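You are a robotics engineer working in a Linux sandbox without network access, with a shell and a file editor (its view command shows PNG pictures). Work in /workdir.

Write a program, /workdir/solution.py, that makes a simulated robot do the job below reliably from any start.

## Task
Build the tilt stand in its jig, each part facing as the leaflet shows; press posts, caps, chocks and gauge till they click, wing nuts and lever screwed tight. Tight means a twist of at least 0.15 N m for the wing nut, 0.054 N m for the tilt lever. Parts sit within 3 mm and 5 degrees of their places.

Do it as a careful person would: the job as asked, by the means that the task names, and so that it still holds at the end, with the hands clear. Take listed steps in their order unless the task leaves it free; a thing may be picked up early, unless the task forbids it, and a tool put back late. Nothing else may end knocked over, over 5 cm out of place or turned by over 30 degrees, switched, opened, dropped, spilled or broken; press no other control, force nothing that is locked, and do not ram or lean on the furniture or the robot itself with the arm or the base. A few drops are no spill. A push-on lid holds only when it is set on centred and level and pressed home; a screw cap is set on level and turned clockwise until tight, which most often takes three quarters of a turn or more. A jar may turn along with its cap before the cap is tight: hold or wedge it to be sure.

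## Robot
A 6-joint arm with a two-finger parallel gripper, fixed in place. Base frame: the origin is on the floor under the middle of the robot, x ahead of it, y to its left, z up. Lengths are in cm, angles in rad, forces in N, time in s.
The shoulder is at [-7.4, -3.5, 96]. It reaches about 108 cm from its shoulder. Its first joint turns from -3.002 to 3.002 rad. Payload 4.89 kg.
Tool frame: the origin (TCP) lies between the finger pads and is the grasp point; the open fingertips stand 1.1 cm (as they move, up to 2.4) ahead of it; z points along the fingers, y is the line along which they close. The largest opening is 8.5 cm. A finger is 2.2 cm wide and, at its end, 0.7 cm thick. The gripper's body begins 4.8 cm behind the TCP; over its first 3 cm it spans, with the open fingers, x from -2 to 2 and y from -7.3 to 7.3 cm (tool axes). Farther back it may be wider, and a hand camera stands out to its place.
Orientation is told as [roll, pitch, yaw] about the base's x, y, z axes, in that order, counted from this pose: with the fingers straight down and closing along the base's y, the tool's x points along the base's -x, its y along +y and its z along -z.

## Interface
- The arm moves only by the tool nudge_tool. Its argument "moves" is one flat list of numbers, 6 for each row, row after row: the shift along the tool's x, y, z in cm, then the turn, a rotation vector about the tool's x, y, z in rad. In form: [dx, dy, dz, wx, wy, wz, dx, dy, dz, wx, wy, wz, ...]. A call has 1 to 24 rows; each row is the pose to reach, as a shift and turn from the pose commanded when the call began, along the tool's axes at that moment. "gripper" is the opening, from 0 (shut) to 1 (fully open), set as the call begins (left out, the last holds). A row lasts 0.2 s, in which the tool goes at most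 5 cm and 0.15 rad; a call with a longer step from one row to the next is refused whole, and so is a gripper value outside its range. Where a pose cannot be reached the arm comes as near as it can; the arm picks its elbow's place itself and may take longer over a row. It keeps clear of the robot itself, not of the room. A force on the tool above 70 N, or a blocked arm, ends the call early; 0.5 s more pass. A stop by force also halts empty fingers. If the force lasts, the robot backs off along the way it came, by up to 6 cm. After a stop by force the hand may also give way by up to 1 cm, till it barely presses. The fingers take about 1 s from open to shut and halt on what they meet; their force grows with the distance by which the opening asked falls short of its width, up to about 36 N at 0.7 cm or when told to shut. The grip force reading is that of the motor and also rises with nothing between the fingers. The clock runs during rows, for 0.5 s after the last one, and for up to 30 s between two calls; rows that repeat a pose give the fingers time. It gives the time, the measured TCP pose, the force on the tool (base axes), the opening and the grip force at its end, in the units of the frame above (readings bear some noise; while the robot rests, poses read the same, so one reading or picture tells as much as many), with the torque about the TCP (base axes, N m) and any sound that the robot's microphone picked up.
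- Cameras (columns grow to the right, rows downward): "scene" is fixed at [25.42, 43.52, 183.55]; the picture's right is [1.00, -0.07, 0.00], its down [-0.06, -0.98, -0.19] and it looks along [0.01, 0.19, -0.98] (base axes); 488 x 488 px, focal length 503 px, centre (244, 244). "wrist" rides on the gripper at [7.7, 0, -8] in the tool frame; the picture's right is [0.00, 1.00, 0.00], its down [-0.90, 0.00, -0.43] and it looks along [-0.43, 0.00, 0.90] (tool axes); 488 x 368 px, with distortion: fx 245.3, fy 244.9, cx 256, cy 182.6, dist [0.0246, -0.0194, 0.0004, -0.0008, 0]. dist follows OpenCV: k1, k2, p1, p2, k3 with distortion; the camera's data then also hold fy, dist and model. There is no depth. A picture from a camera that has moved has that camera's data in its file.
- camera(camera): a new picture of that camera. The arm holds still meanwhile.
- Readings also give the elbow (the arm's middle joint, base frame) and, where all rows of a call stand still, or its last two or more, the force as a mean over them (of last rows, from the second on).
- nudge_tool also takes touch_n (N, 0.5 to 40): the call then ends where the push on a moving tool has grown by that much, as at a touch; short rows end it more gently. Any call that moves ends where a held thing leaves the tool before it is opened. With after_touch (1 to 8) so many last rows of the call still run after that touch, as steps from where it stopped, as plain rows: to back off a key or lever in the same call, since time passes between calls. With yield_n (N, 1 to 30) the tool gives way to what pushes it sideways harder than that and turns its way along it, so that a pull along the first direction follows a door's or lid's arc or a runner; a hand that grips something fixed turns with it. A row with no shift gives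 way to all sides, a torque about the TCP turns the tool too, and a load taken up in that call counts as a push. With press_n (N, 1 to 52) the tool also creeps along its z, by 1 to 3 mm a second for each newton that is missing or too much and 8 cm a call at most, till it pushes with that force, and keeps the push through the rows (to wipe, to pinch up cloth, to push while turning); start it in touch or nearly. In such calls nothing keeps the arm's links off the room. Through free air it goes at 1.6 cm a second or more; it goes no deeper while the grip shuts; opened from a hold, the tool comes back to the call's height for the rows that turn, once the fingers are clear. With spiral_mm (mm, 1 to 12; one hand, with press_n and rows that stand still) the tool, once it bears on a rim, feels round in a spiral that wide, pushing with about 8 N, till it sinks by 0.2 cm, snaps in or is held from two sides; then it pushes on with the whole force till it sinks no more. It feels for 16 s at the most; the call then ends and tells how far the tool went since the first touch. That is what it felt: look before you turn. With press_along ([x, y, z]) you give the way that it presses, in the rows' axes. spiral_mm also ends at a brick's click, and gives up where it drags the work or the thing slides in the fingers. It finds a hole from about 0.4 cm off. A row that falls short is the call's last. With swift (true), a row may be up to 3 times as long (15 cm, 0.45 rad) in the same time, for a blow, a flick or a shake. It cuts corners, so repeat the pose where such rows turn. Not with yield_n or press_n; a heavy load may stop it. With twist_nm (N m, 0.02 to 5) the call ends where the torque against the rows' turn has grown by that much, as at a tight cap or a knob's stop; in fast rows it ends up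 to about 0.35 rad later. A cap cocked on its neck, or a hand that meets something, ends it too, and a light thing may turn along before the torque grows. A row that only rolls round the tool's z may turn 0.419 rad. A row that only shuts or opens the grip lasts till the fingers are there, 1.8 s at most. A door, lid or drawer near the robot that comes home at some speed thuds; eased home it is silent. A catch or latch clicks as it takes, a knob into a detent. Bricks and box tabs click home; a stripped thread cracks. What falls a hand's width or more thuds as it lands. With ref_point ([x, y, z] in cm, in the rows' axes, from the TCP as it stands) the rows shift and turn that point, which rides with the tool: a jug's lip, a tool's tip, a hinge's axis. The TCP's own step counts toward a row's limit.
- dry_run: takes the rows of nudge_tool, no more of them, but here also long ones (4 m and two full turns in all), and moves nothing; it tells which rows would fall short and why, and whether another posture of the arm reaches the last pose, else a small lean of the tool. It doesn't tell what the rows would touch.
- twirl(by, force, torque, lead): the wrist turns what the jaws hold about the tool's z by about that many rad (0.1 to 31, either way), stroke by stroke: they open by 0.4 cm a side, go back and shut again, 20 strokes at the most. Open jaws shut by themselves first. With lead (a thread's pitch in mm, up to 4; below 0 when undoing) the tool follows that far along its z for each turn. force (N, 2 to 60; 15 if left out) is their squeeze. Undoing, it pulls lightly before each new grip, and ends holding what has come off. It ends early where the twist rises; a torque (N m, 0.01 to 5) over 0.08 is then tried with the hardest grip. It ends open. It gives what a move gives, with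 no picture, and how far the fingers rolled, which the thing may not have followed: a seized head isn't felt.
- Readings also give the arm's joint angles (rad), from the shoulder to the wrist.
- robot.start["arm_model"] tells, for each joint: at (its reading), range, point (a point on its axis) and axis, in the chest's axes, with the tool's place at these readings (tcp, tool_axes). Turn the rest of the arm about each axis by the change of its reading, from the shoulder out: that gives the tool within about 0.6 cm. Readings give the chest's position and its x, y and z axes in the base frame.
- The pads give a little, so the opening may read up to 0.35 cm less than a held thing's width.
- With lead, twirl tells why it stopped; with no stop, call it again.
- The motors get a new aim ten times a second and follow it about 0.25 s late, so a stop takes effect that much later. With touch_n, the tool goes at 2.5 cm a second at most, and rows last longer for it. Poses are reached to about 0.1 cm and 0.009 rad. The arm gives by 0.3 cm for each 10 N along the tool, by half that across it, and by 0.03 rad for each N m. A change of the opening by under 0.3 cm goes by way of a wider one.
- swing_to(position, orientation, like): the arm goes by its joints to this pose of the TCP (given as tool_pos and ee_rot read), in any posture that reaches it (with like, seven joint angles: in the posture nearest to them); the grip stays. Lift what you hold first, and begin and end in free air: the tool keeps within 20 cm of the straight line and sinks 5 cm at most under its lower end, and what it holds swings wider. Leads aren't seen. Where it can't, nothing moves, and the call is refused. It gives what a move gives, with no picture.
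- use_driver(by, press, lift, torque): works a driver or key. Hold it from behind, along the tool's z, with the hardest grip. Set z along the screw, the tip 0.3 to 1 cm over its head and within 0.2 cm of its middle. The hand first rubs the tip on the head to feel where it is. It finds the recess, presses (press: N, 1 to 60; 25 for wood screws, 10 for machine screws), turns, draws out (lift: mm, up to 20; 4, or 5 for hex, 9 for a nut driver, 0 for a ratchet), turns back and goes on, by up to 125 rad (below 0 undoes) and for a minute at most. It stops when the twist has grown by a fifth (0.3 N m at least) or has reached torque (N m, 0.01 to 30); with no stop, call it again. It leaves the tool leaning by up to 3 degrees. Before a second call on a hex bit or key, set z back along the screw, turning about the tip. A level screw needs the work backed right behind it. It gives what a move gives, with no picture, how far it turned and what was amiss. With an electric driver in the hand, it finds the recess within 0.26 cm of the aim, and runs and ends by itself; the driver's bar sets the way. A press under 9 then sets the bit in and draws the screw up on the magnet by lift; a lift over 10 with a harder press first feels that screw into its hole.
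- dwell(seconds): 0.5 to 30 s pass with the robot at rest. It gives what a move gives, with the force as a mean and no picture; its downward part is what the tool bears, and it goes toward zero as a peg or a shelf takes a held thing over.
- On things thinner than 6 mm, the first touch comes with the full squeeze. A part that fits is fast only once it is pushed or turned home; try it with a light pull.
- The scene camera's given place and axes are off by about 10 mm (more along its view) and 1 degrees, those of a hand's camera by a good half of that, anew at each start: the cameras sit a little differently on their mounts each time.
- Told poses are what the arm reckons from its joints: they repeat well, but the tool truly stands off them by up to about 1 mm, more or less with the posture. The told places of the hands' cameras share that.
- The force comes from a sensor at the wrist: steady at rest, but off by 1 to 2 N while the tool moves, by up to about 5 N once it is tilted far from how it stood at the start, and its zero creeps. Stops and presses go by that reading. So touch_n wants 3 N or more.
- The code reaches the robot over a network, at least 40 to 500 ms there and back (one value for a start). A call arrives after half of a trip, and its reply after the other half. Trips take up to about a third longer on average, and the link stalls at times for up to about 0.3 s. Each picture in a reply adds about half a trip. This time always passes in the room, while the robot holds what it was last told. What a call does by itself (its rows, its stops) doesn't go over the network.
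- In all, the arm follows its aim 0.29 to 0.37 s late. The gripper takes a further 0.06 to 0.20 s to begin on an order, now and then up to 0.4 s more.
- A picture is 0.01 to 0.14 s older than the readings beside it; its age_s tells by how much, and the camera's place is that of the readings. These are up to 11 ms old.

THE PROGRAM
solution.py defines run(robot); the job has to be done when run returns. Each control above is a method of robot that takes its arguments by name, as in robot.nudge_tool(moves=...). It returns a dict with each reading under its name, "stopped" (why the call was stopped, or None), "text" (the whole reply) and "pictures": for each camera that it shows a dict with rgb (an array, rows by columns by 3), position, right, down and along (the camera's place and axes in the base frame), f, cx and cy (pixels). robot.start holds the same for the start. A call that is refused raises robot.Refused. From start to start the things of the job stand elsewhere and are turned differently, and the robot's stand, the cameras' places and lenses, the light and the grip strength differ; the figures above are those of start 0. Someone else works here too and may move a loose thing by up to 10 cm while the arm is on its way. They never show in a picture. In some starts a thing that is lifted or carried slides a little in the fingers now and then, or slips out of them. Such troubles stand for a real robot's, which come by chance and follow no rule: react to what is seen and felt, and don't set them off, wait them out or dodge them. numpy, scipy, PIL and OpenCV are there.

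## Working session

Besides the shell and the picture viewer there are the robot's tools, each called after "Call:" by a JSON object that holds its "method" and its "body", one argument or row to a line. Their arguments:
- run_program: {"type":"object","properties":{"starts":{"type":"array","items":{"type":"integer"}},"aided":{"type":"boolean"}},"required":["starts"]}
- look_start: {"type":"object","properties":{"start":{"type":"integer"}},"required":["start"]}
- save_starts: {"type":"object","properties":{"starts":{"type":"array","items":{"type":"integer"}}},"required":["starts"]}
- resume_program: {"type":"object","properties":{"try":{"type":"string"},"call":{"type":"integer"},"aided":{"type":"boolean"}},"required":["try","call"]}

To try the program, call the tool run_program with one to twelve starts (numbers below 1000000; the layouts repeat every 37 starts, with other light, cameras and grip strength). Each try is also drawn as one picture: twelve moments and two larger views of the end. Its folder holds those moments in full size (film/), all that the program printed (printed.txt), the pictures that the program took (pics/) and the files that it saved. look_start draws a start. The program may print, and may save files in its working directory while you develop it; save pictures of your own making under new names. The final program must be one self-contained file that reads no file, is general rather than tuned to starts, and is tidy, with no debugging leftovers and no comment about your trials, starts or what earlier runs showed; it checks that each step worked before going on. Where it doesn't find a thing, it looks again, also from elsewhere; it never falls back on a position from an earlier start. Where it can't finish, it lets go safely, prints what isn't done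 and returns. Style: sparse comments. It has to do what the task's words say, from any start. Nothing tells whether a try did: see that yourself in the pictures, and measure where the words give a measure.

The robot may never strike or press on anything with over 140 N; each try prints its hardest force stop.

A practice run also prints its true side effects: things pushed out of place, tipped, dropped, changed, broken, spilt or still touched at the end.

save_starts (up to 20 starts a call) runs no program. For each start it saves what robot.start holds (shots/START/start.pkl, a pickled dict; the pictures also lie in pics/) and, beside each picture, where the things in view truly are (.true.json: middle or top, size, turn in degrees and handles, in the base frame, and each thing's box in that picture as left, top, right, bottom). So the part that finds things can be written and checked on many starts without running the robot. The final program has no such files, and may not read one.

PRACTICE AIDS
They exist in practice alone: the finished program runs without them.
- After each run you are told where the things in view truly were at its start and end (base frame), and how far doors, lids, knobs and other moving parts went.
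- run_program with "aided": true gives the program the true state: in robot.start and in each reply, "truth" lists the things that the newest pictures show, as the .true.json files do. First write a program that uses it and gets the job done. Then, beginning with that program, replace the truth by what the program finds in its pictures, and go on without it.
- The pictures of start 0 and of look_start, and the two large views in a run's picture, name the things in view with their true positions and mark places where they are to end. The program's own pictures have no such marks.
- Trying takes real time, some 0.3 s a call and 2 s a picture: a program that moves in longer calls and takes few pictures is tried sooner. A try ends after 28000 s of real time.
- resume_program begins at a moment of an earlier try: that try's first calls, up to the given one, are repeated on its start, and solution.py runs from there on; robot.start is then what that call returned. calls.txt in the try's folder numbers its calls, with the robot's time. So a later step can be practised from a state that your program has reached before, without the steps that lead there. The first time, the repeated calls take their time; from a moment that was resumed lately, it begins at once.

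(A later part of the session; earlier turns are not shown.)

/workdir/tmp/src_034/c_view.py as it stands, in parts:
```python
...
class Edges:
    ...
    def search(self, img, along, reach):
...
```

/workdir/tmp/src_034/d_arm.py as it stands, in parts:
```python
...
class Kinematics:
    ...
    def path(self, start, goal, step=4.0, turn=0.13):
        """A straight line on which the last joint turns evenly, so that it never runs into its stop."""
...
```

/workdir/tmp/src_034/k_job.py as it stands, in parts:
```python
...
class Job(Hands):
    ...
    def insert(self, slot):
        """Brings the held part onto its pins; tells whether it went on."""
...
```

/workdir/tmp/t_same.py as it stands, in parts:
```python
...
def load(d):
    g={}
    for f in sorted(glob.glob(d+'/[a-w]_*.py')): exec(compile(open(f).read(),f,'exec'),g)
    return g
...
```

```bash
cd /workdir; cat src/i_eyes.py; cat tmp/dev.py
```

```text
# ---------------------------------------------------------------- looking

class Stuck(Exception):
    """A step that cannot be done."""


# where the camera looks on the bench: x, y, distance, the way it faces and its tilt
STATIONS = ([(x, 3, 28, 1.4, -0.15) for x in (32, 10, -12, -36)]
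            + [(x, y, 28, 0, 0) for x, y in ((-34, 4), (-14, -4), (10, 8), (34, 0))]
            + [(x, 3, 28, -1.7, -0.15) for x in (36, 14, -8, -30)])
OTHER_STATIONS = [(x + 8 * np.sign(x), y + 5 * side, 24, yaw, tilt) for side in SIDES for x, y, _, yaw, tilt in STATIONS]


class Eyes:
    """Moves the hand about and keeps the bench up to date from its camera."""

    def __init__(self, robot):
        self.arm = Arm(robot)
        self.lens, self.bench = Lens(), Bench()
        self.plan = Planner(self.arm.kin, self.bench)
        self.hold = self.board_height = None

    def go(self, goal, opening=None):
        """Travels through free air; tells whether it got there."""
        arm, plan = self.arm, self.plan
        step = 1.5 if self.hold and self.hold.part.kind == 'platform' else 4.0
        for _ in range(3):
            arm.aim = start = arm.T
            end = arm.opening if opening is None else opening
            openings = np.linspace(arm.opening, end, int(abs(end - arm.opening) / 2 + 1.9))
            while len(openings) > 1 and start[2, 3] < 25 and plan.clearance(start, openings) < 0.6:
                start = plan.raised(start, start[2, 3] + 1.5)
            if start is not arm.aim:
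                arm.move(start, hold=1)
            if arm.move(*plan.route(start, goal, openings, self.hold), step=step, fast=not self.hold, hold=1, jaw=opening):
                return True
            if self.hold and not self.holding():
                return False
            arm.move(plan.raised(arm.T, arm.T[2, 3] + 3))
        return False

    def holding(self):
        return self.arm.opening > max(self.hold.width - 0.45, 0.2)

    def snap(self):
        view = self.arm.view()
        if self.hold:
            view.load = [(self.hold.part.shape.solids, view.tool @ inv(self.hold.G))]
        self.lens.place(view)
        view.hide_hand()
        return view

    def look(self, target, aims):
        """Pictures of the target from those of the (distance, yaw, tilt) that the arm can get to."""
        tools = [self.plan.viewpoint(np.asarray(target, float), *aim) for aim in aims]
        tools = sorted((T for T in tools if T is not None), key=self.arm.kin.roll, reverse=bool(self.arm.kin.roll(self.arm.T) > 0))
        return [self.snap() for tool in tools if self.go(tool, 8.5)]

    def tour(self, stations):
        return [view for x, y, *aim in stations for view in self.look((x, y, 0), [aim])]

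    def find_jig(self):
        """Finds the board in the scene, then measures it and the wrist camera against each other."""
        for part in self.bench.loose():
            part.T = None
        for _ in range(3):
            scene = self.arm.view('scene')
            _, rough = spot_board([scene], [scene.eye + scene.T[:3, 2] * d for d in range(80, 141, 4)], np.arange(90) * PI / 45, 36)
            self.arm.reframe(rough)
            self.lens = Lens()
            views = self.tour([(0, 1, 42, 0, -0.25)] + STATIONS)
            for view in views:
                view.hide_hand(20)
            _, rough = spot_board(views, [EZ * z for z in np.arange(-8, 8.1, 0.7)], np.arange(-0.1, 0.11, 0.02), 7)
            jig, share = self.lens.calibrate(views, rough)
            if share > 0.35:
                self.adopt(jig, views)
                self.bench.find_leaflet(views)
                self.bench.search(views)
                self.board_height = self.board_height or self.arm.frame[2, 3] + self.sound_base()
                self.adopt(pose(EZ * (self.board_height - self.arm.frame[2, 3])), views)
                self.adopt(self.lens.calibrate(views, HERE, height_known=True)[0], views)
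                return
        raise Stuck('the jig is not found')

    def adopt(self, jig, views):
        jig = level(jig)
        self.arm.reframe(jig)
        self.lens.offset = self.lens.offset @ jig[:3, :3]
        for view, slack in zip(views, self.lens.slacks):
            view.told, view.tool = inv(jig) @ view.told, inv(jig) @ view.tool
            self.lens.place(view, slack)
            view.hide_hand()

    def sound_base(self):
        """By how much the base stands higher than the pictures make out, felt with the fingertips."""
        arm = self.arm
        for x, y in ((0, 0), (-3, 2), (3, 2)):
            tool = arm.kin.with_roll(np.array([x, y, BASE_TOP + reach_of_tips(0)]), -EZ, 0)
            if self.plan.room(shifted(tool, EZ), 0, self.bench.things()) > 0.9 and self.go(shifted(tool, EZ * 0.8), 0):
                arm.move(shifted(tool, -EZ * 0.5), step=0.1, touch_n=3)
                say('sound', arm.T[2, 3] - tool[2, 3], arm.force) #dbg
                arm.press(5, 4)
                rise = arm.T[2, 3] - tool[2, 3]
                say('sound', rise, arm.force) #dbg
                arm.move(shifted(tool, EZ * 2))
                if abs(rise) < 0.4:
                    return rise
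        return 0.0

    def circle(self, centre, radius=2.0, along=None, phase=0.0):
        """Close pictures of a place from three sides: evenly spread, or along a direction and square to it."""
        outward = centre - self.arm.kin.origin
        x, y, _ = outward if along is None else along * np.sign(along @ outward)
        spread, tilt = (2.1, 0.05) if along is None else (PI / 2, 0.22)
        return self.look(centre, [(16.5 + radius, np.arctan2(y, x) - PI / 2 + phase + turn, tilt) for turn in (-spread, 0, spread)])

    def inspect(self, part):
        """Measures a loose part from close by, from more sides if in doubt; tells whether it is there."""
        kind, shape, others = part.kind, part.shape, self.bench.things(part)
        longest = [axis for axis in part.T[:3, np.argsort(shape.lo - shape.hi)].T if abs(axis[2]) < 0.8][0]
        along = longest if kind in ('cap', 'gauge') or kind == 'post' and abs(part.T[2, 2]) < 0.8 else None
        views = self.circle(part.centre, shape.radius, along, 0.3 * np.sin(2.0 * part.setbacks))
        for again in (False, True):
            views += self.circle(part.centre, shape.radius, phase=0.8) if again else []
            best = polish(kind, refine(shape, part.T, views, others, reaches=(5, 3)), views, others)
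            if best[1] < 0.72 and len(views) > 1:
                best = max(best, locate(kind, part.centre, views, others), key=lambda r: r[0])
            there = best[1] > 0.52 and best[0] > 15
            part.T, lead = facing(kind, best[2], views, others) if there else (None, 0)
            say('inspect', kind, round(best[0]), round(best[1], 2), lead, *((part.centre, tilt_of(part.T)) if there else ())) #dbg
            if not there or lead > 2.5 and best[1] > 0.6:
                break
        if there:
            x, y, z = apply(part.T, shape.corners).T
            sunk = np.clip((np.minimum(ground(x, y), 0) - z).max(), 0, 0.1)
            part.T = shifted(laid_true(kind, part.T) if kind in ROUND else part.T, EZ * sunk)
        self.bench.review(views, part)
        return there

    def hunt(self, kind):
        """Looks for the missing parts of a kind: at doubtful spots, all over the bench, and again from other places."""
        bench = self.bench
        for stations in ([], STATIONS, OTHER_STATIONS):
            if bench.lacks(kind): say('HUNT', kind, len(stations), len(bench.suspects), level=0) #dbg
            if stations and bench.lacks(kind):
                bench.review(self.tour(stations))
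            for _ in range(4):
                if bench.lacks(kind) and bench.suspects:
                    bench.suspects.sort(key=lambda s: s[0])
                    bench.review(self.circle(bench.suspects.pop()[1] + EZ))
import sys,pickle,glob,json,time
sys.path.insert(0,'/workdir/tmp')
from mont import mont
for f in sorted(glob.glob('/workdir/src/[a-w]_*.py')): exec(compile(open(f).read(),f,'exec'))
np.set_printoptions(precision=3,suppress=True,linewidth=170)
def load_log(run):
    L=pickle.load(open(glob.glob(f'/workdir/runs/{run}*/log.pkl')[0],'rb'))
    return [(t[4:],o) for t,o in L if t.startswith('cam:')],L
def overlay(view,items,centre=None,r=50,size=440,gamma=0.7,flip=True):
    if centre is None: x0,y0,w,h=0,0,view.w,view.h
    else:
        c=view.pixel(np.array(centre,float)); x0,y0,w,h=int(c[0])-r,int(c[1])-r,2*r,2*r
    k=size/w
    M=np.array([[k,0,-(x0-0.5)*k-0.5],[0,k,-(y0-0.5)*k-0.5]])
    im=cv2.warpAffine((255*(view.img[...,::-1]/255.)**gamma).astype(np.uint8),M,(size,int(h*k)),flags=cv2.INTER_CUBIC)
    for it in items:
        e=Edges(view,it[0],it[1],0,others=it[2] if len(it)>2 else ())
        for q,o in zip(e.uv,e.outline):
            q=M@np.r_[q,1]; cv2.circle(im,(int(q[0]*16),int(q[1]*16)),14,(0,255,0) if o else (255,255,0),-1,cv2.LINE_AA,4)
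    return im[::-1,::-1].copy() if flip else im
def tool_of(o): return pose(o['tool_pos'],Rotation.from_euler('xyz',o['ee_rot']).as_matrix()@DOWN)
def jig_from_truth(T):
    b=[t for t in T if t['name']=='stand base']
    if b: return pose(np.r_[b[0]['centre'][:2],75.8],rz(np.radians(b[0]['yaw'])))
    ps=[t for t in T if t['name']=='rest post']; R=rz(np.radians(ps[0]['yaw']))
    p=min(ps,key=lambda t:(R.T@t['centre'])[0]); o=np.array(p['centre'])-R@[16,-9,0]; o[2]=75.8
    return pose(o,R)
def wview(o,J):
    v=View(o['pictures']['wrist'],J); v.tool=inv(J)@tool_of(o['_last']); v.opening=o['_last']['opening']; return v
def calibrated(r):
    C,L=load_log(r); st=L[0][1]; v=View(st['pictures']['scene'])
    sc,J=spot_board([v],[v.eye+v.T[:3,2]*d for d in range(80,141,4)],np.arange(0,2*PI,PI/45),36)
    V=[wview(o,J) for t,o in C if t=='survey']; lens=Lens()
    for v in V: v.hide_hand(20)
    sc2,D0=spot_board(V,[EZ*z for z in np.arange(-8,8.1,0.7)],np.arange(-0.1,0.11,0.02),7)
    D,f=lens.calibrate(V,D0); J=level(J@D); lens.offset=level(D)[:3,:3].T@lens.offset
    E=inv(jig_from_truth(st['truth']))@J
    print(r,round(sc2,2),untwist(inv(D0)@D)[:3],untwist(E),round(f,2),lens.shift,round(lens.zoom,4),'slack',lens.slacks.std(0)*[1,1,1,1e3,1e3,1e3])
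    out=[]
    for t,o in C:
        if 'wrist' in o['pictures']: v=wview(o,J); lens.place(v); v.hide_hand(); v.tag=t; out.append(v)
    return J,lens,out,C,L
def truth_list(L,J):
    seen={}
    for _,o in L:
        for t in o.get('truth',[]):
            c=apply(inv(J),t['centre']); n=t['name'].split()[-1]
            if n in SHAPES and not any(k==n and norm(c-d)<1 for k,d,_ in seen.values()): seen[len(seen)]=(n,c,t.get('tilt',0))
    return list(seen.values())
def compare(b,tr):
    out=[]
    for n,c,tl in tr:
        P=[p for p in b.parts if p.kind==n and p.T is not None and norm(p.centre-c)<2]
        if not P: out.append(f"MISS {n}{c.round(1)}t{tl} sus{min([norm((s-c)[:2]) for s in b.suspects]+[99]):.1f}"); continue
        p=P[0]; t=min((abs(np.degrees(np.arccos(np.clip((p.T[:3,:3]@R)[2,2],-1,1)))-tl) for R in LOOKALIKE[n]))
        if norm(p.centre-c)>0.3 or t>6: out.append(f"{n} d{norm(p.centre-c):.2f} dt{t:.0f}")
    out+=[f"FALSE {p.kind}{p.centre.round(1)}" for p in b.parts if p.T is not None and not any(n==p.kind and norm(p.centre-c)<2 for n,c,_ in tr)]
    return out
class Replay:
    class Refused(Exception): pass
    def __init__(s,run):
        s.L=pickle.load(open(glob.glob(f'/workdir/runs/{run}/log.pkl')[0],'rb')); s.start=s.L[0][1]; s.i=1
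    def __getattr__(s,name):
        def f(**kw):
            t,o=s.L[s.i]; s.i+=1
            assert (name=='camera')==t.startswith('cam:'),(name,t,s.i)
            return o
        return f
import os
def surveyed(run,fresh=False):
    R=Replay(run); f=f'/workdir/tmp/cal_{run}.pkl'; e=Eyes(R)
    if fresh or not os.path.exists(f):
        e.find_jig(); pickle.dump((e.arm.frame,e.lens.__dict__,e.bench.leaflet),open(f,'wb'))
    else:
        J,e.lens.__dict__,e.bench.leaflet=pickle.load(open(f,'rb')); e.arm.reframe(J)
    V=[]
    for t,o in R.L:
        if t.startswith('cam:') and 'wrist' in o['pictures']:
            v=wview(o,e.arm.frame); e.lens.place(v,e.lens.slacks[len(V)] if len(V)<len(e.lens.slacks) else np.zeros(6)); v.hide_hand(); v.tag=t[4:]; v.n=o['_n']; V.append(v)
    return e,V,R.L
RUNS=['012_start%d'%s for s in (2,4,7,8,14,18,19,20,23,26,29,32)]
_x=open('/workdir/src/x_dev.py').read(); exec(_x[_x.index('def restore'):_x.index('def say')])
def show(*a,level=1):
    if level<2: print('   ',*map(fmt,a))
def at_call(L,n):
    o=next(o for t,o in L if t.startswith('cam') and o['_n']==n)
    class R:
        start=L[0][1]
        def camera(s,**k): return o
    j=Job(R()); restore(j,o['_state']); j.arm.note(o['_last']); j.truth=o.get('truth',[]); return j
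def log(run): return pickle.load(open(glob.glob(f'/workdir/runs/{run}/log.pkl')[0],'rb'))
def face_data(*names):
    out=[]
    for nm in names:
        for d in pickle.load(open(f'/workdir/tmp/face_{nm}.pkl','rb')):
            V=[]
            for img,T,f,c,dist,free,tint in d['pics']:
                v=View(dict(rgb=img,right=T[:3,0],down=T[:3,1],along=T[:3,2],position=T[:3,3],f=f[0],fy=f[1],cx=c[0]+.5,cy=c[1]+.5,dist=dist)); v.free=free; v.tint=tint; V.append(v)
            d['V']=V; d['others']=[(SHAPES[k] if k in SHAPES else globals()[k],T) for k,T in d['others']]; out.append(d)
    return out
def shot_job(s):
    st=pickle.load(open(f'/workdir/shots/{s}/start.pkl','rb')); tr=json.load(open(glob.glob(f'/workdir/shots/{s}/pics/*scene.true.json')[0]))
    tr=tr if isinstance(tr,list) else tr['things']
    class R: start=st
    j=Job(R()); J=jig_from_truth(tr); j.arm.reframe(J); j.truth=tr; return j,J
```

View /workdir/runs/034_start1032/film.png

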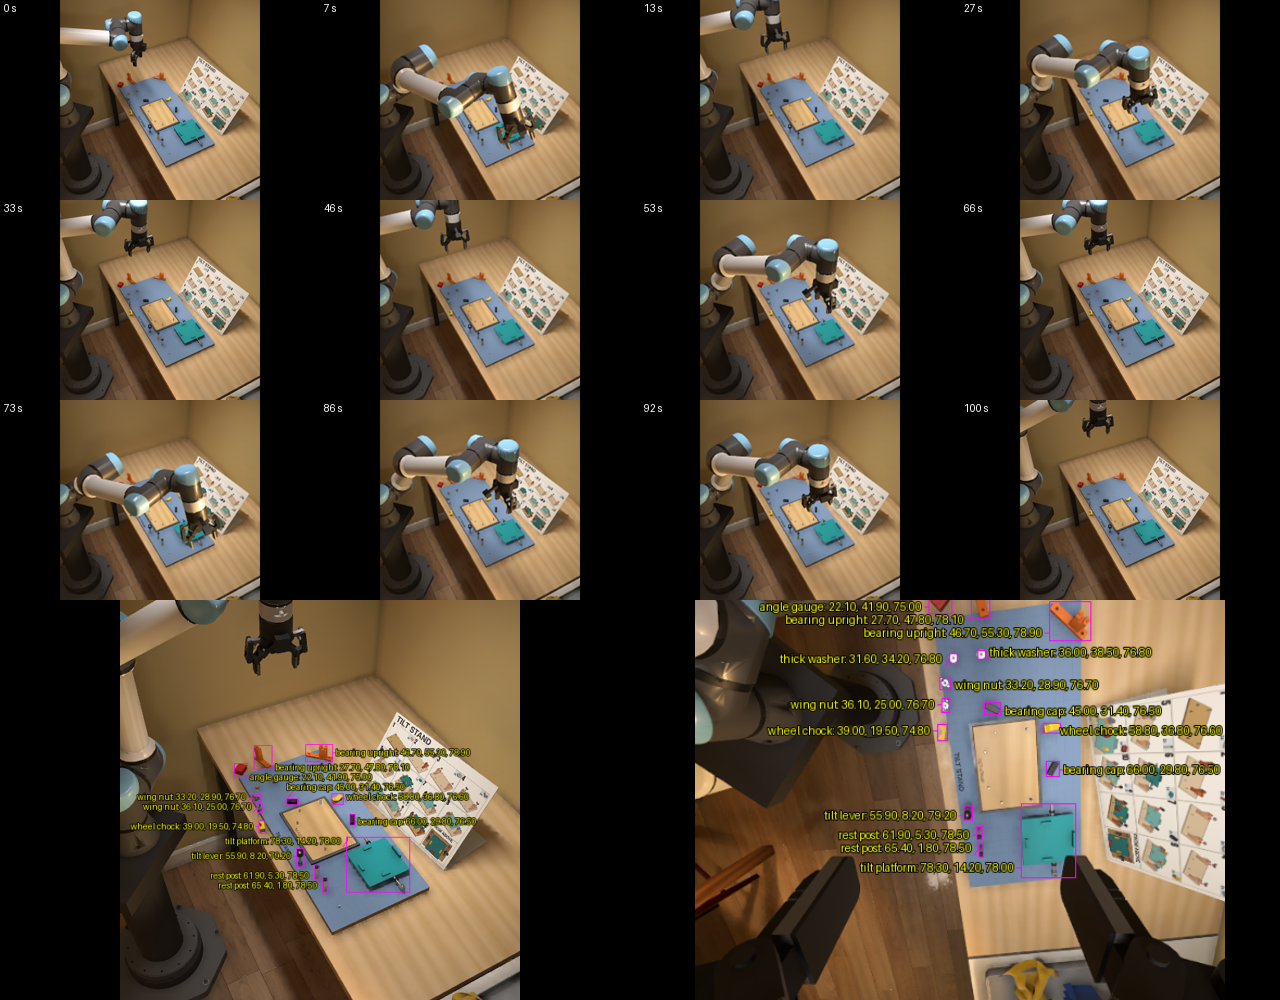

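```bash
cd /workdir; cat src/c_view.py | head -120; cat runs/034_start1032/pics/001_scene.json; cat runs/034_start1032/pics/003_wrist.json; cat tmp/mont.py; head -20 runs/034_start1032/calls.txt | cut -c1-300
```

```text
# ---------------------------------------------------------------- pictures

# half-planes in log(red / green), log(green / blue), counted from the board's colour
HUES = {'platform': [(-1, 0, -0.45)], 'chock': [(-0.6, 0.5, -0.275), (-1, 0, 0.7), (1, 0, 0.1)],
        'upright': [(1, -0.08, -0.58), (-0.62, 1, 0)], 'gauge': [(1, 0, -0.8), (0.62, -1, 0)]}


class View:
    """One picture and the pose of its camera."""

    def __init__(self, pic, frame=HERE):
        self.img = np.ascontiguousarray(pic['rgb']).astype(np.float32)
        self.h, self.w = self.img.shape[:2]
        u, _, vt = np.linalg.svd(np.c_[pic['right'], pic['down'], pic['along']])
        self.T = self.told = inv(frame) @ pose(pic['position'], u @ vt)
        self.f = self.told_f = np.array([pic['f'], pic.get('fy', pic['f'])])
        self.c = np.array([pic['cx'], pic['cy']]) - 0.5
        self.dist = np.array(pic.get('dist', np.zeros(5)), float)
        self.free = np.ones((self.h, self.w), bool)
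        self.tool, self.opening, self.load = None, None, []
        self.colours = {}
        r, g, b = cv2.split(np.log(cv2.GaussianBlur(self.img, (0, 0), 0.5) + 3))
        self.tone, self.tint = cv2.merge([r - g, g - b, (r + g + b) / 3]), np.zeros(3, np.float32)

    @property
    def eye(self):
        return self.T[:3, 3]

    def project(self, points):
        """Pixels of points given in the camera's frame."""
        z = np.maximum(points[..., 2], 0.3)
        x, y = points[..., 0] / z, points[..., 1] / z
        k1, k2, p1, p2, k3 = self.dist
        r = np.minimum(x * x + y * y, 2.0)
        return np.stack([x * k + 2 * p1 * x * y + p2 * (r + 2 * x * x),
                         y * k + 2 * p2 * x * y + p1 * (r + 2 * y * y)], -1) * self.f + self.c

    def pixel(self, points):
        return self.project(apply(inv(self.T), points))

    def rays(self, uv):
        K = np.array([[self.f[0], 0, self.c[0]], [0, self.f[1], self.c[1]], [0, 0, 1]])
        xy = cv2.undistortPoints(np.asarray(uv, float).reshape(-1, 1, 2), K, self.dist).reshape(-1, 2)
        return unit(np.c_[xy, np.ones(len(xy))]) @ self.T[:3, :3].T

    def sees(self, uv, margin=3):
        u, v = np.round(uv[..., 0]).astype(int), np.round(uv[..., 1]).astype(int)
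        inside = (u >= margin) & (u < self.w - margin) & (v >= margin) & (v < self.h - margin)
        return inside & self.free[v.clip(0, self.h - 1), u.clip(0, self.w - 1)]

    def colour(self, kind):
        """Where the picture has the colour of that kind of part, between 0 and 1."""
        if kind not in self.colours:
            red, yellow, _ = cv2.split(self.tone - self.tint)
            margin = np.min([a * red + b * yellow + c for a, b, c in HUES[kind]], 0)
            self.colours[kind] = np.clip(0.5 + 4 * margin, 0, 1)
        return self.colours[kind]

    def stencil(self, kind):
        return cv2.merge([60 * self.colour(kind)] * 2)

    def cover(self, things, grow=0):
        """The pixels covered by (solids, pose) pairs."""
        mask = np.zeros((self.h, self.w), np.uint8)
        for solids, T in things:
            for solid in solids:
                p = apply(inv(self.T) @ T, solid.corners)
                ahead, behind = p[p[:, 2] > 1], p[p[:, 2] <= 1][:, None]
                if len(ahead):
                    p = np.vstack([ahead, *(ahead + (behind - ahead) * (1 - ahead[:, 2:]) / (behind - ahead)[..., 2:])])
                    uv = np.round(self.project(p) * 8).astype(np.int32)
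                    cv2.fillConvexPoly(mask, cv2.convexHull(uv), 1, shift=3)
        return cv2.dilate(mask, np.ones((2 * grow + 1,) * 2, np.uint8)) > 0

    def hide_hand(self, grow=3):
        self.free = ~self.cover([(fingers(self.opening).solids, self.tool)] + self.load, grow)


def sample(img, uv, border=cv2.BORDER_REPLICATE):
    uv = np.asarray(uv, np.float32)
    flat = uv.reshape(-1, 2)
    padded = np.resize(flat, (-(-len(flat) // 1024), 1024, 2)) if len(flat) > 1024 else flat[None]
    out = cv2.remap(img, padded, None, cv2.INTER_LINEAR, borderMode=border)
    return out.reshape((-1,) + img.shape[2:])[:len(flat)].reshape(uv.shape[:-1] + img.shape[2:])


class Edges:
    """The edges of a shape at pose T as one view should show them, and the picture's edges near them."""

    def __init__(self, view, shape, T, reach, others=(), img=None):
        C = inv(view.T) @ T
        idx, outline = shape.visible(inv(C)[:3, 3])
        p = apply(C, shape.point[idx])
        uv = view.project(p)
        along = view.project(p + 0.01 * shape.tangent[idx] @ C[:3, :3].T) - uv
        stretch = np.linalg.norm(along, axis=1) * p[:, 2] / (0.01 * view.f[0])
        ok = view.sees(uv) & (p[:, 2] > 2) & (stretch > 0.25)
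        for other, To in others:
            if ok.any():
                O = inv(To) @ view.T
                ok[ok] = other.entry(O[:3, 3], apply(O, p[ok]), 0.1) > 1
        self.idx, self.p, self.uv, self.outline, self.C = idx[ok], p[ok], uv[ok], outline[ok], C
        spacing = shape.length[self.idx] * stretch[ok] * view.f[0] / self.p[:, 2]
        self.weight = np.minimum(spacing / 3, 1)
        along = unit(along[ok])
        self.normal = np.c_[along[:, 1], -along[:, 0]]
        x, y, z = self.p.T
        a, b = (self.normal * view.f).T
        self.grad = np.c_[a / z, b / z, -(a * x + b * y) / z ** 2]
        self.offset = self.strength = np.zeros(0)
        if reach and len(self.idx):
            self.search(view.img if img is None else img, along, reach)

    def search(self, img, along, reach):
        s = np.arange(-reach - 1.5, reach + 1.6, 0.5)
        line = self.uv[:, None] + self.normal[:, None] * s[:, None]
        colour = sample(img, [line - along[:, None], line, line + along[:, None]]).mean(0)
{"position": [90.42, -85.04, 207.68], "right": [0.9502, 0.3116, 0.0], "down": [0.2266, -0.6911, -0.6864], "along": [-0.2138, 0.6522, -0.7273], "f": 670.4, "cx": 244.0, "cy": 244.0, "age_s": 0.036}{"position": [56.8, -8.54, 145.82], "right": [-0.7124, 0.6936, -0.1071], "down": [0.6475, 0.7084, 0.2808], "along": [0.2706, 0.1306, -0.9538], "f": 245.3, "cx": 256.0, "cy": 182.6, "fy": 244.9, "dist": [0.0246, -0.0194, 0.0004, -0.0008, 0], "model": "radial", "age_s": 0.019}import sys,cv2,numpy as np
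def mont(files,out,cols=2,sc=1.0,crop=None):
    ims=[]
    for f in files:
        im=cv2.imread(f) if isinstance(f,str) else f
        if crop: im=im[crop[1]:crop[3],crop[0]:crop[2]]
        ims.append(cv2.resize(im,None,fx=sc,fy=sc,interpolation=cv2.INTER_CUBIC))
    h=max(i.shape[0] for i in ims); w=max(i.shape[1] for i in ims)
    ims=[cv2.copyMakeBorder(i,0,h-i.shape[0],0,w-i.shape[1],0) for i in ims]
    while len(ims)%cols: ims.append(np.zeros_like(ims[0]))
    cv2.imwrite(out,np.vstack([np.hstack(ims[i:i+cols]) for i in range(0,len(ims),cols)]))
if __name__=='__main__':
    mont(sys.argv[4:],sys.argv[1],int(sys.argv[2]),float(sys.argv[3]))
1 0.1 s camera
2 4.2 s nudge_tool
3 4.4 s camera
4 7.0 s nudge_tool
5 7.1 s camera
6 9.0 s nudge_tool
7 9.2 s camera
8 11.1 s nudge_tool
9 11.2 s camera
10 13.1 s nudge_tool
11 13.3 s camera
12 15.6 s nudge_tool
13 15.8 s camera
14 17.6 s nudge_tool
15 17.8 s camera
16 19.9 s nudge_tool
17 20.1 s camera
18 22.0 s nudge_tool
19 22.2 s camera
20 24.7 s nudge_tool
```

```bash
cd /workdir; cat > tmp/j1.py <<'E'
import sys; sys.path.insert(0,'/workdir/tmp')
from dev import *
d='/workdir/runs/034_start1032/pics/'
ims=[cv2.imread(d+n) for n in ('001_scene.png','032_scene.png','063_scene.png')]
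W=[cv2.imread(f) for f in sorted(glob.glob(d+'*wrist.png'))][1:14]
top=np.hstack(ims)
W=[cv2.resize(w,(366,276)) for w in W][:12]
rows=[np.hstack(W[i:i+4]) for i in (0,4,8)]
cv2.imwrite('/workdir/tmp/j1.png',np.vstack([top]+rows))
E
python3 tmp/j1.py
```

```text
(no output)
```

View /workdir/tmp/j1.png

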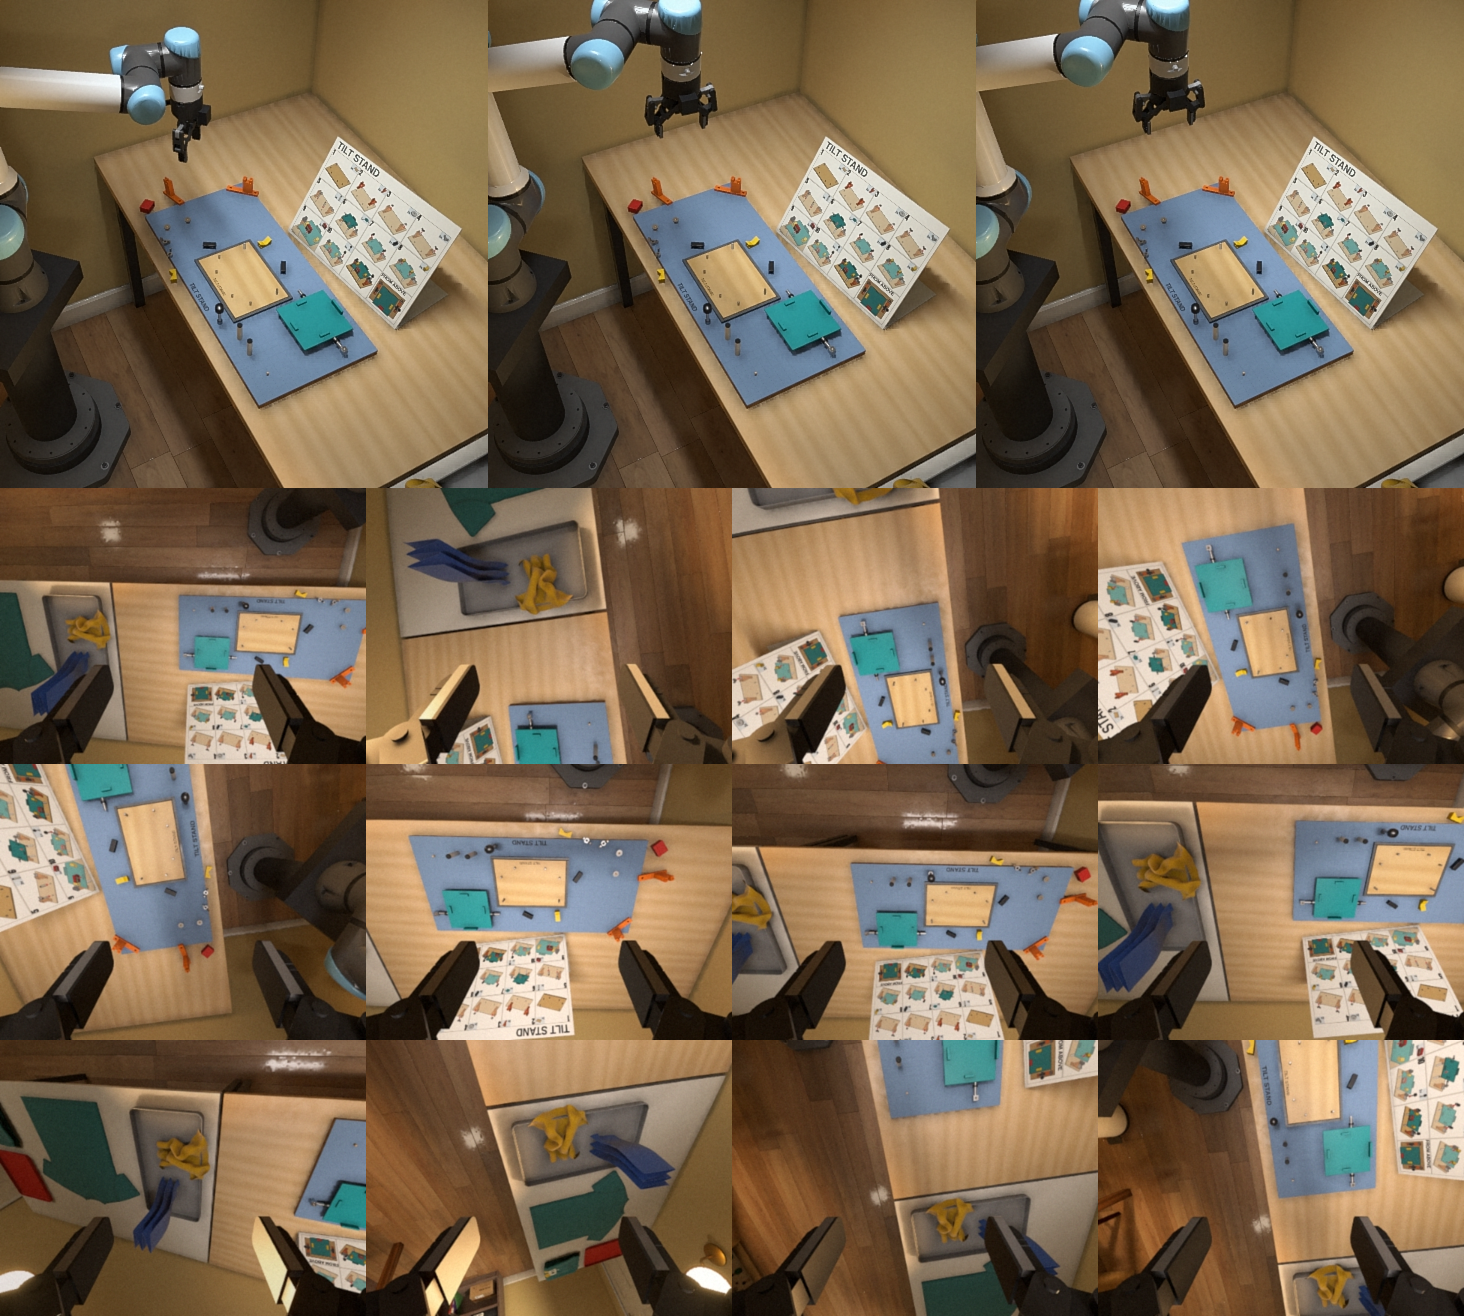

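```bash
cd /workdir; cat > tmp/j2.py <<'E'
import glob,json,numpy as np,re
seen={}
for f in glob.glob('/workdir/runs/*/pics/000_scene.json'):
    s=int(re.search(r'start(\d+)',f).group(1)); d=json.load(open(f)); seen[s]=d
rows=[]
for s,d in seen.items():
    p=np.array(d['position']); a=np.array(d['along']); t=(75.8-p[2])/a[2]
    rows.append((t,s,p,d['f'],np.degrees(np.arccos(-a[2])),(p+a*t)[:2].round(0),d['cx'],d['cy']))
rows.sort(key=lambda r:r[0])
print(len(rows))
for r in rows[:6]+rows[-14:]: print(round(r[0]),*r[1:4],round(r[4]),*r[5:])
print(np.percentile([r[4] for r in rows],[0,10,50,90,95,100]))
E
python3 tmp/j2.py; cat src/d_arm.py; sed -n 1,200p src/h_plan.py
```

```text
132
102 27 [  5.46  30.88 157.49] 457.8 37 [65. 16.] 244.0 244.0
102 31 [ 55.08  46.46 175.74] 509.0 11 [45. 64.] 244.0 244.0
103 68 [ 40.    48.69 178.17] 533.7 6 [38. 60.] 244.0 244.0
103 115 [ 32.63  31.29 176.31] 475.9 13 [55. 27.] 244.0 244.0
103 1026 [ 54.55 -12.27 173.26] 468.6 19 [64. 20.] 244.0 244.0
103 138 [ 64.28  -7.59 175.23] 439.0 15 [69. 19.] 244.0 244.0
114 110 [ 21.84   5.09 183.09] 525.5 20 [57. 22.] 244.0 244.0
141 1007 [ 24.38  24.64 212.13] 638.6 14 [59. 29.] 244.0 244.0
141 1013 [ 42.87  38.01 213.28] 670.4 12 [36. 68.] 244.0 244.0
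141 141 [ 46.49  20.7  210.89] 670.4 16 [36. 59.] 244.0 244.0
142 1011 [ 46.24  -7.71 208.47] 670.4 20 [65. 38.] 244.0 244.0
142 34 [ 63.12 -26.44 207.06] 626.0 22 [49. 25.] 244.0 244.0
142 1012 [ 16.63  18.15 210.7 ] 670.4 18 [27. 61.] 244.0 244.0
142 127 [ 73.21 -25.35 208.9 ] 670.4 21 [70. 25.] 244.0 244.0
143 103 [ 90.37 -65.91 161.13] 616.8 53 [56. 44.] 244.0 244.0
144 1020 [ 26.62  24.21 214.28] 664.3 15 [64. 30.] 244.0 244.0
144 52 [ 84.72 -59.97 170.24] 644.5 49 [68. 47.] 244.0 244.0
144 106 [ 57.36  18.85 206.94] 579.3 25 [26. 70.] 244.0 244.0
146 1033 [ 62.53 -85.64 154.36] 582.2 57 [50. 37.] 244.0 244.0
181 1032 [ 90.42 -85.04 207.68] 670.4 43 [52. 33.] 244.0 244.0
[ 6.12042477  9.1842888  15.86677769 22.23942817 39.79696146 57.43881109]


# ---------------------------------------------------------------- arm

class Kinematics:
    """Closed-form inverse kinematics for the elbow-up posture, sized from the robot's own arm model."""

    def __init__(self, start):
        model = start['arm_model']
        point = np.array(model['point']) + start['chest position']
        axis = np.array(model['axis'])
        tcp = np.array(model['tcp']) + start['chest position']
        side = axis[1]
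        flat = point - np.outer(point @ side, side)
        wrist = point[5] + axis[5] * ((point[6] - point[5]) @ axis[5])
        self.origin = np.r_[point[0, :2], point[1, 2]]
        self.upper, self.fore = norm(flat[3] - flat[1]), norm(flat[4] - flat[3])
        self.link = abs((wrist - point[4]) @ axis[5])
        self.offset = (wrist - self.origin) @ side
        self.hand = norm(tcp - wrist)
        self.limits = np.array(model['range'])[[0, 1, 3, 4, 5, 6]]
        self.heading = 0.0

    def reframe(self, D):
        self.origin, self.heading = apply(inv(D), self.origin), self.heading + yaw_of(D)

    def frame(self, p, z):
        """Joints 1 to 5 for a tool at p pointing along z, the tool's axes at zero roll, and the reach to spare."""
        w = p - self.hand * z - self.origin
        q1 = np.arctan2(w[1], w[0]) - np.arcsin(min(1.0, self.offset / max(norm(w[:2]), 1e-6)))
        out, side, _ = rz(q1).T
        link = unit(cross(z, side))
        r, h = (w - self.link * link) @ out, (w - self.link * link)[2]
        a, b = self.upper, self.fore
        q3 = np.arccos(np.clip((r * r + h * h - a * a - b * b) / (2 * a * b), -1, 1))
        q2 = np.arctan2(r, h) - np.arctan2(b * np.sin(q3), a + b * np.cos(q3))
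        q4 = q2 + q3 + np.arctan2(link[2], link @ out)
        q5 = np.arccos(np.clip(z @ side, -1, 1))
        return np.array([wrap(q1 + self.heading), q2, q3, q4, q5]), np.array([-link, cross(link, z), z]).T, a + b - np.hypot(r, h)

    def links(self, T):
        """Points along the wrist and the forearm."""
        q, R, _ = self.frame(T[:3, 3], T[:3, 2])
        out, side, _ = rz(q[0] - self.heading).T
        wrist = T[:3, 3] - self.hand * T[:3, 2]
        knuckle = wrist + self.link * R[:, 0]
        end = knuckle - self.offset * side
        elbow = self.origin + self.upper * (np.sin(q[1]) * out + np.cos(q[1]) * EZ)
        return np.array([wrist + 5 * T[:3, 2], wrist - 2 * T[:3, 2], knuckle, knuckle + 2 * R[:, 0], (knuckle + end) / 2, end,
                         (3 * end + elbow) / 4, (end + elbow) / 2])

    def solve(self, T):
        q, R, spare = self.frame(T[:3, 3], T[:3, 2])
        return np.r_[q, np.arctan2(T[:3, 0] @ R[:, 1], T[:3, 0] @ R[:, 0])], spare

    def roll(self, T):
        return self.solve(T)[0][5]

    def with_roll(self, p, z, roll):
        return pose(p, self.frame(p, z)[1] @ rz(roll))

    def reaches(self, T, spare=1.0, margin=0.06):
        q, left = self.solve(T)
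        others = [0, 1, 3, 4, 5]
        within = (q > self.limits[:, 0] + margin) & (q < self.limits[:, 1] - margin)
        return left > spare and within[others].all() and q[2] < 2.6 and 0.45 < q[4] < PI - 0.45

    def path(self, start, goal, step=4.0, turn=0.13):
        """A straight line on which the last joint turns evenly, so that it never runs into its stop."""
        r0, r1 = self.roll(start), self.roll(goal)
        lean = rotvec(turn_to(start[:3, 2], goal[:3, 2]))
        count = max(1, int(np.ceil(norm(goal[:3, 3] - start[:3, 3]) / step)))
        while True:
            poses = [self.with_roll(start[:3, 3] * (1 - t) + goal[:3, 3] * t, rot(lean * t) @ start[:3, 2], r0 + (r1 - r0) * t)
                     for t in np.arange(1, count + 1) / count]
            widest = max(norm(rotvec(inv(a) @ b)) for a, b in zip([start] + poses, poses))
            if widest <= turn:
                return poses
            count = max(count + 1, int(count * widest / turn))


class Arm:
    """The robot's controls in terms of poses. aim is the pose last commanded, T the one measured."""

    def __init__(self, robot):
        self.robot = robot
        self.kin = Kinematics(robot.start)
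        self.frame = HERE
        self.clicks = 0
        self.note(robot.start)
        self.aim = self.T

    def reframe(self, D):
        self.frame = self.frame @ D
        self.T, self.aim = inv(D) @ self.T, inv(D) @ self.aim
        self.kin.reframe(D)

    def note(self, reply):
        self.T = inv(self.frame) @ pose(reply['tool_pos'], Rotation.from_euler('xyz', reply['ee_rot']).as_matrix() @ DOWN)
        self.force = np.array(reply.get('mean force', reply['force']), float) @ self.frame[:3, :3]
        self.torque = np.array(reply['torque'], float) @ self.frame[:3, :3]
        self.opening = reply['opening']
        self.stopped = bool(reply['stopped']) or 'out of reach' in reply['text']
        heard = ' '.join(line for line in reply['text'].splitlines() if line.startswith('heard'))
        self.clicks += 'snap' in heard or 'click' in heard

    def rows(self, poses, jaw=None, **options):
        """Runs through the poses; tells whether it got to the last."""
        if jaw is not None:
            options['gripper'] = float(np.clip(jaw / 8.5, 0, 1))
        for i in range(0, len(poses), 24):
            back = inv(self.aim)
            self.note(self.robot.nudge_tool(moves=[float(x) for T in poses[i:i + 24] for x in untwist(back @ T)], **options))
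            self.aim = self.T if self.stopped or 'press_n' in options else poses[i:i + 24][-1]
            if self.stopped:
                return False
        return True

    def move(self, *goals, step=4.0, hold=0, fast=False, **options):
        poses, start = [], self.aim
        for goal in goals:
            poses += self.kin.path(start, goal, 8.0, 0.3) if fast else self.kin.path(start, goal, step)
            start = goal
            poses += [goal] * fast
        return self.rows(poses + [start] * hold, **options, **({'swift': True} if fast else {}))

    def settle(self, goal, within=0.025):
        """In free air, brings the measured pose onto the goal."""
        for _ in range(4):
            error = untwist(inv(self.T) @ goal)
            if norm(error[:3]) + 3 * norm(error[3:]) < within:
                break
            self.aim = self.T
            self.move(goal, step=1.5, hold=1)
        self.aim = self.T

    @property
    def down(self):
        return [float(v) for v in -self.aim[2, :3]]

    def press(self, force, rows=5, **options):
        self.rows([self.aim] * rows, press_n=force, press_along=self.down, **options)

    def grip(self, opening):
        self.rows([self.aim], jaw=opening)

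    def wait(self, seconds=0.5):
        self.note(self.robot.dwell(seconds=seconds))

    def view(self, camera='wrist'):
        view = View(self.robot.camera(camera=camera)['pictures'][camera], self.frame)
        view.tool, view.opening = self.T, self.opening
        return view


# ---------------------------------------------------------------- planning

ALONG_X, ALONG_Y, ANY_WAY = [0], [PI / 2], np.arange(6) * PI / 6
# closing directions, middle, width, half length and heights of the faces, and how good a hold they give
GRIPS = {
    'upright': [(ALONG_X, (0, 0), 1.4, 1.4, (1.0, FORK), 0.2), (ALONG_Y, (0, 0), 2.8, 0.7, (1.0, FORK), 0)],
    'washer': [(ANY_WAY, (0, 0), 1.8, 0, (0, 0.3), 0)],
    'nut': [(ALONG_Y, (0, 0), 0.4, 1.2, (1.15, 1.9), 0.5), (ALONG_Y, (0, 0), 1.4, 0, (0, 1.0), 0),
            (ALONG_X, (0, 0), 3.2, 0.2, (1.1, 1.57), 0)] + [(ALONG_Y, (s * 1.2, 0), 0.4, 0.35, (0.9, 1.8), -0.3) for s in SIDES],
    'post': [(ANY_WAY, (0, 0), 1.29, 0, (0, 5.38), 0)],
    'platform': [(ALONG_Y, (0, 4.905), 0.57, 2.2, (DECK, 2.25), 0.5), (ALONG_Y, (0, -7.2), 0.8, 1.3, (DECK, 1.48), 0.3)],
    'cap': [(ALONG_X, (0, 0), 1.38, 1.7, (0, 1.3), 0), (ALONG_Y, (0, 0), 3.58, 0.65, (0, 1.3), 0)],
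    'chock': [(ALONG_X, (0, 0), 1.6, 1.7, (0, 1.2), 0), (ALONG_Y, (0, 0), 3.5, 0.8, (0, 1.7), 0)],
    'gauge': [(ALONG_Y, (0, 0), 1.98, 1.8, (0, 2.9), 0), (ALONG_X, (0, 0), 3.78, 0.95, (0, 2.9), 0)],
    'lever': [(ANY_WAY, (0, 0), 2.22, 0, (4.9, 6.3), 0.3), (ANY_WAY, (0, 0), 0.78, 0, (1.3, 4.4), 0)],
}
RIM = Shape([box(11.6, 8.4, (0, BASE_TOP))], step=1.0)
LINK_RADIUS = 6.0
# where parts may be set down: their x, y and z
ON_BOARD = np.arange(-30, 31, 2), np.arange(-10, 15, 2), 0.0
BESIDE_BOARD = (-50, -47, 47), np.arange(-4, 18, 3), TABLE


Grips = collections.namedtuple('Grips', 'pose width lean offset value shallow main')


def grip_value(spread, bite, offset):
    return np.log(spread + 0.05) + 0.5 * min(bite, 0.8) - 2 * max(0, 0.7 - bite) - 0.3 * abs(offset)


@functools.lru_cache(None)
def grips(kind):
    """The ways to hold a part by its faces: tool poses in its frame and the facts about each."""
    poses, facts = [], []
    for row, (ways, middle, width, half, heights, worth) in enumerate(GRIPS[kind]):
        u, h = (a.ravel() for a in np.meshgrid(np.linspace(-half, half, 15), np.linspace(*heights, 25)))
        low = kind in ('washer', 'platform') and np.ptp(heights) < 0.7
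        for lean in np.arange(-23, 25) * PI / 24:
            z, x = np.array([0, -np.sin(lean), -np.cos(lean)]), np.array([0, -np.cos(lean), np.sin(lean)])
            along, across = u * z[1] + h * z[2], u * x[1] + h * x[2]
            centre = across.mean()
            for offset in (0, -0.4, 0.4, -0.8, 0.8, -1.3, 1.3):
                beside = abs(across - centre - offset) < 1.0
                if not beside.any():
                    continue
                first = along[beside].min()
                for bite in np.r_[0.24:1.3:0.13, 1.5:3.0:0.35]:
                    held = beside & (along < first + bite - 0.08)
                    if bite > np.ptp(along) + 0.6:
                        break
                    spread = np.sqrt(min(along[held].var(), 0.3) + 0.5 * across[held].var())
                    edge = max(0, abs(across[held].mean() - centre - offset) - 0.4)
                    value = worth + grip_value(spread, bite, offset) - 1.5 * edge
                    G = pose(x * (centre + offset) + z * (first + bite - reach_of_tips(width)), np.array([x, cross(z, x), z]).T)
                    for way, flip in itertools.product(ways, HALF_TURNS[:2]):
                        poses.append(pose((*middle, 0), rz(way)) @ G @ pose(R=flip))
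                        facts.append((width, abs(lean), abs(offset) + abs(middle[0]), value, low or bite < 0.7, row == 0))
    return Grips(np.array(poses), *np.array(facts).T)


def pinches(part):
    """More ways to hold a part, worked out from how it lies: across its whole width, along any level line."""
    points, poses, facts = apply(part.T, part.shape.hull) - part.centre, [], []
    x, y, _ = part.T[:3, abs(part.T[2, :3]).argmin()]
    for k, lean in itertools.product(range(20), np.arange(-6, 7) * 0.13):
        R = rz(np.arctan2(y, x) + k * PI / 20) @ rot(EY * lean) @ DOWN
        p = points @ R
        lo, hi = p[:, 1].min(), p[:, 1].max()
        faces = p[p[:, 1] < lo + 0.04, ::2], p[p[:, 1] > hi - 0.04, ::2]
        first, middle = max(face[:, 1].min() for face in faces), np.mean([face[:, 0].mean() for face in faces])
        for offset, bite in itertools.product(np.arange(-4, 5) * 0.3, np.r_[0.17:0.9:0.1, 1.1, 1.4]):
            a, b = (face[(abs(face[:, 0] - middle - offset) < 0.95) & (face[:, 1] < first + bite)] for face in faces)
            if len(a) and len(b):
                skew = norm(np.max([a.min(0) - b.max(0), b.min(0) - a.max(0), (0, 0)], 0)) / (hi - lo)
                spread = min(0.4, np.sqrt(0.25 * (a.var(0) + b.var(0)).sum()))
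                edge = max(0.4, *(abs(face[:, 0].mean() - middle - offset) for face in (a, b))) - 0.4
                value = (grip_value(spread, bite, offset) - 1.5 * edge - 3 * skew - 12 * abs(lean) * max(0, 0.7 - bite)
                         - (0.5 if k % 10 else 0.2))
                tool = pose(part.centre + R @ (middle + offset, (lo + hi) / 2, first + bite - reach_of_tips(hi - lo)), R)
                for flip in HALF_TURNS[:2]:
                    poses.append(inv(part.T) @ tool @ pose(R=flip))
                    facts.append((round(hi - lo, 1), PI, abs(offset), value, bite < 0.7, False))
    return Grips(np.array(poses), *np.array(facts).T)


def resemble(tools, T):
    return ((np.linalg.norm(tools[:, :3, 3] - T[:3, 3], axis=1) < 0.6) & (abs(tools[:, :3, 1] @ T[:3, 1]) > 0.97)
            & (tools[:, :3, 2] @ T[:3, 2] > 0.97))


def headroom(tools, widths, floor):
    """For many tool poses at once, how far the corners of the hand stay above the floor."""
    least = np.full(len(tools), -1.0)
    for width in np.unique(widths):
        pick = (widths == width) & (tools[:, 2, 2] < -0.35)
        p = tools[pick, :3, :3] @ hand(width + 0.7).corners.T + tools[pick, :3, 3:]
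        least[pick] = (p[:, 2] - floor(p[:, 0], p[:, 1])).min(1)
    return least


def slant(tools):
    return np.arccos(np.clip(-tools[..., 2, 2], -1, 1))


def awkward(tools):
    return 0.4 * slant(tools) ** 2 + 1.5 * np.maximum(0, slant(tools) - 0.95)


def cramped(clearance):
    return np.where(clearance < 0.04, np.inf, 2.0 * np.maximum(0, 0.3 - clearance))


def way_out(tool):
    """The direction nearest to straight up in which open fingers slide off what they held."""
    return unit(EZ - tool[2, 1] * tool[:3, 1])


def standing(shape, turn):
    """The pose in which a shape, turned as given, rests on the origin."""
    return pose(-turn @ shape.centre * (1, 1, 0) - EZ * (shape.corners @ turn[2]).min(), turn)


def openings_round(shape, G, width):
    """The openings, each with its cost, at which the fingers clear the part that they are to grip."""
    if gap(hand(width + 0.3), G, [(shape, HERE)], 0.1) >= 0:
        for extra, cost in ((1.2, 0), (0.7, 0.35), (2.2, 0.05)):
            if gap(hand(width + extra), G, [(shape, HERE)], 0.3) > 0.2:
                yield width + extra, cost


class Hold:
    """A way to hold a part, and the pose that it is to be brought to."""

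    def __init__(self, part, G, width, opening, shallow=False):
        self.part, self.G, self.width, self.opening, self.shallow = part, G, width, opening, shallow
        self.goal, self.release, self.value = None, opening, 0.0


class Planner:
    def __init__(self, kin, bench):
        self.kin, self.bench = kin, bench

    def room(self, tool, opening, others, least=3.0):
        """How far hand and arm stay from the others at that pose; negative if the arm cannot get there."""
        if not self.kin.reaches(tool, 0.7):
            return -1.0
        links = self.kin.links(tool)
        least = min([least] + [shape.depth(apply(inv(T), links)).min() - LINK_RADIUS for shape, T in others if shape.radius > 9])
        return gap(hand(opening), tool, others, least) if least > 0 else least

    def jaw_room(self, shape, T, G, width, others):
        """The cost of having the fingers round a part at pose T, and the opening with which they pass it."""
        tool = T @ G
        best = (np.inf, None)
        shut = self.room(tool, width, others, 0.3)
        steps = [shifted(tool, way_out(tool) * d) for d in (0, 1, 2, 3.5)]
        if shut < 0.04 or not self.kin.reaches(steps[-1], 0.3):
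            return best
        if any(gap(hand(width + 1.2), shifted(steps[-1], EZ * d), others, 0.1) < 0.04 for d in (2, 4, 6)):
            return best
        for opening, cost in openings_round(shape, G, width):
            if cost + cramped(shut) < best[0] and all(gap(hand(opening), U, [(shape, T)], 0.3) > 0.2 for U in steps[1:]):
                cost += cramped(min([shut] + [gap(hand(opening), U, others, 0.3) for U in steps[::2]]))
                if cost < best[0]:
                    best = (cost, opening)
        return best

    def best_hold(self, part, g, hopes, finish, tries=250):
        """Goes through the grips in the order of their promise; finish gives the cost and goal for setting down."""
        tools, others = part.T @ g.pose, self.bench.things(part)
        best, top, queue = None, -np.inf, hopes.copy()
        while tries and queue.max() > top + 0.05:
            i = queue.argmax()
            queue[i] = -np.inf
            if not self.kin.reaches(tools[i], 0.7) or not any(openings_round(part.shape, g.pose[i], g.width[i])):
                continue
            tries -= 1
            cost, opening = self.jaw_room(part.shape, part.T, g.pose[i], g.width[i], others)
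            if hopes[i] - cost > top:
                hold = Hold(part, g.pose[i], g.width[i], opening, g.shallow[i])
                cost += finish(hold)
                if hopes[i] - cost > top:
                    best, top = hold, hopes[i] - cost
                    hold.value = top
            if cost == np.inf:
                queue -= 0.15 * resemble(tools, tools[i])
        return best

    def promise(self, part, g):
        tools = part.T @ g.pose
        failed = sum(resemble(tools, T) for T in part.failed_grips)
        return np.where(headroom(tools, g.width, ground) > 0, g.value - awkward(tools) - 0.7 * failed, -np.inf)

    def seat_cost(self, hold, goals):
        """Picks the goal, among those that look alike, at which the hand has most room."""
        others, best = self.bench.things(hold.part), np.inf
        for goal in sorted(goals, key=lambda T: abs(self.kin.roll(T @ hold.G))):
            cost, opening = self.jaw_room(hold.part.shape, goal, hold.G, hold.width, others)
```

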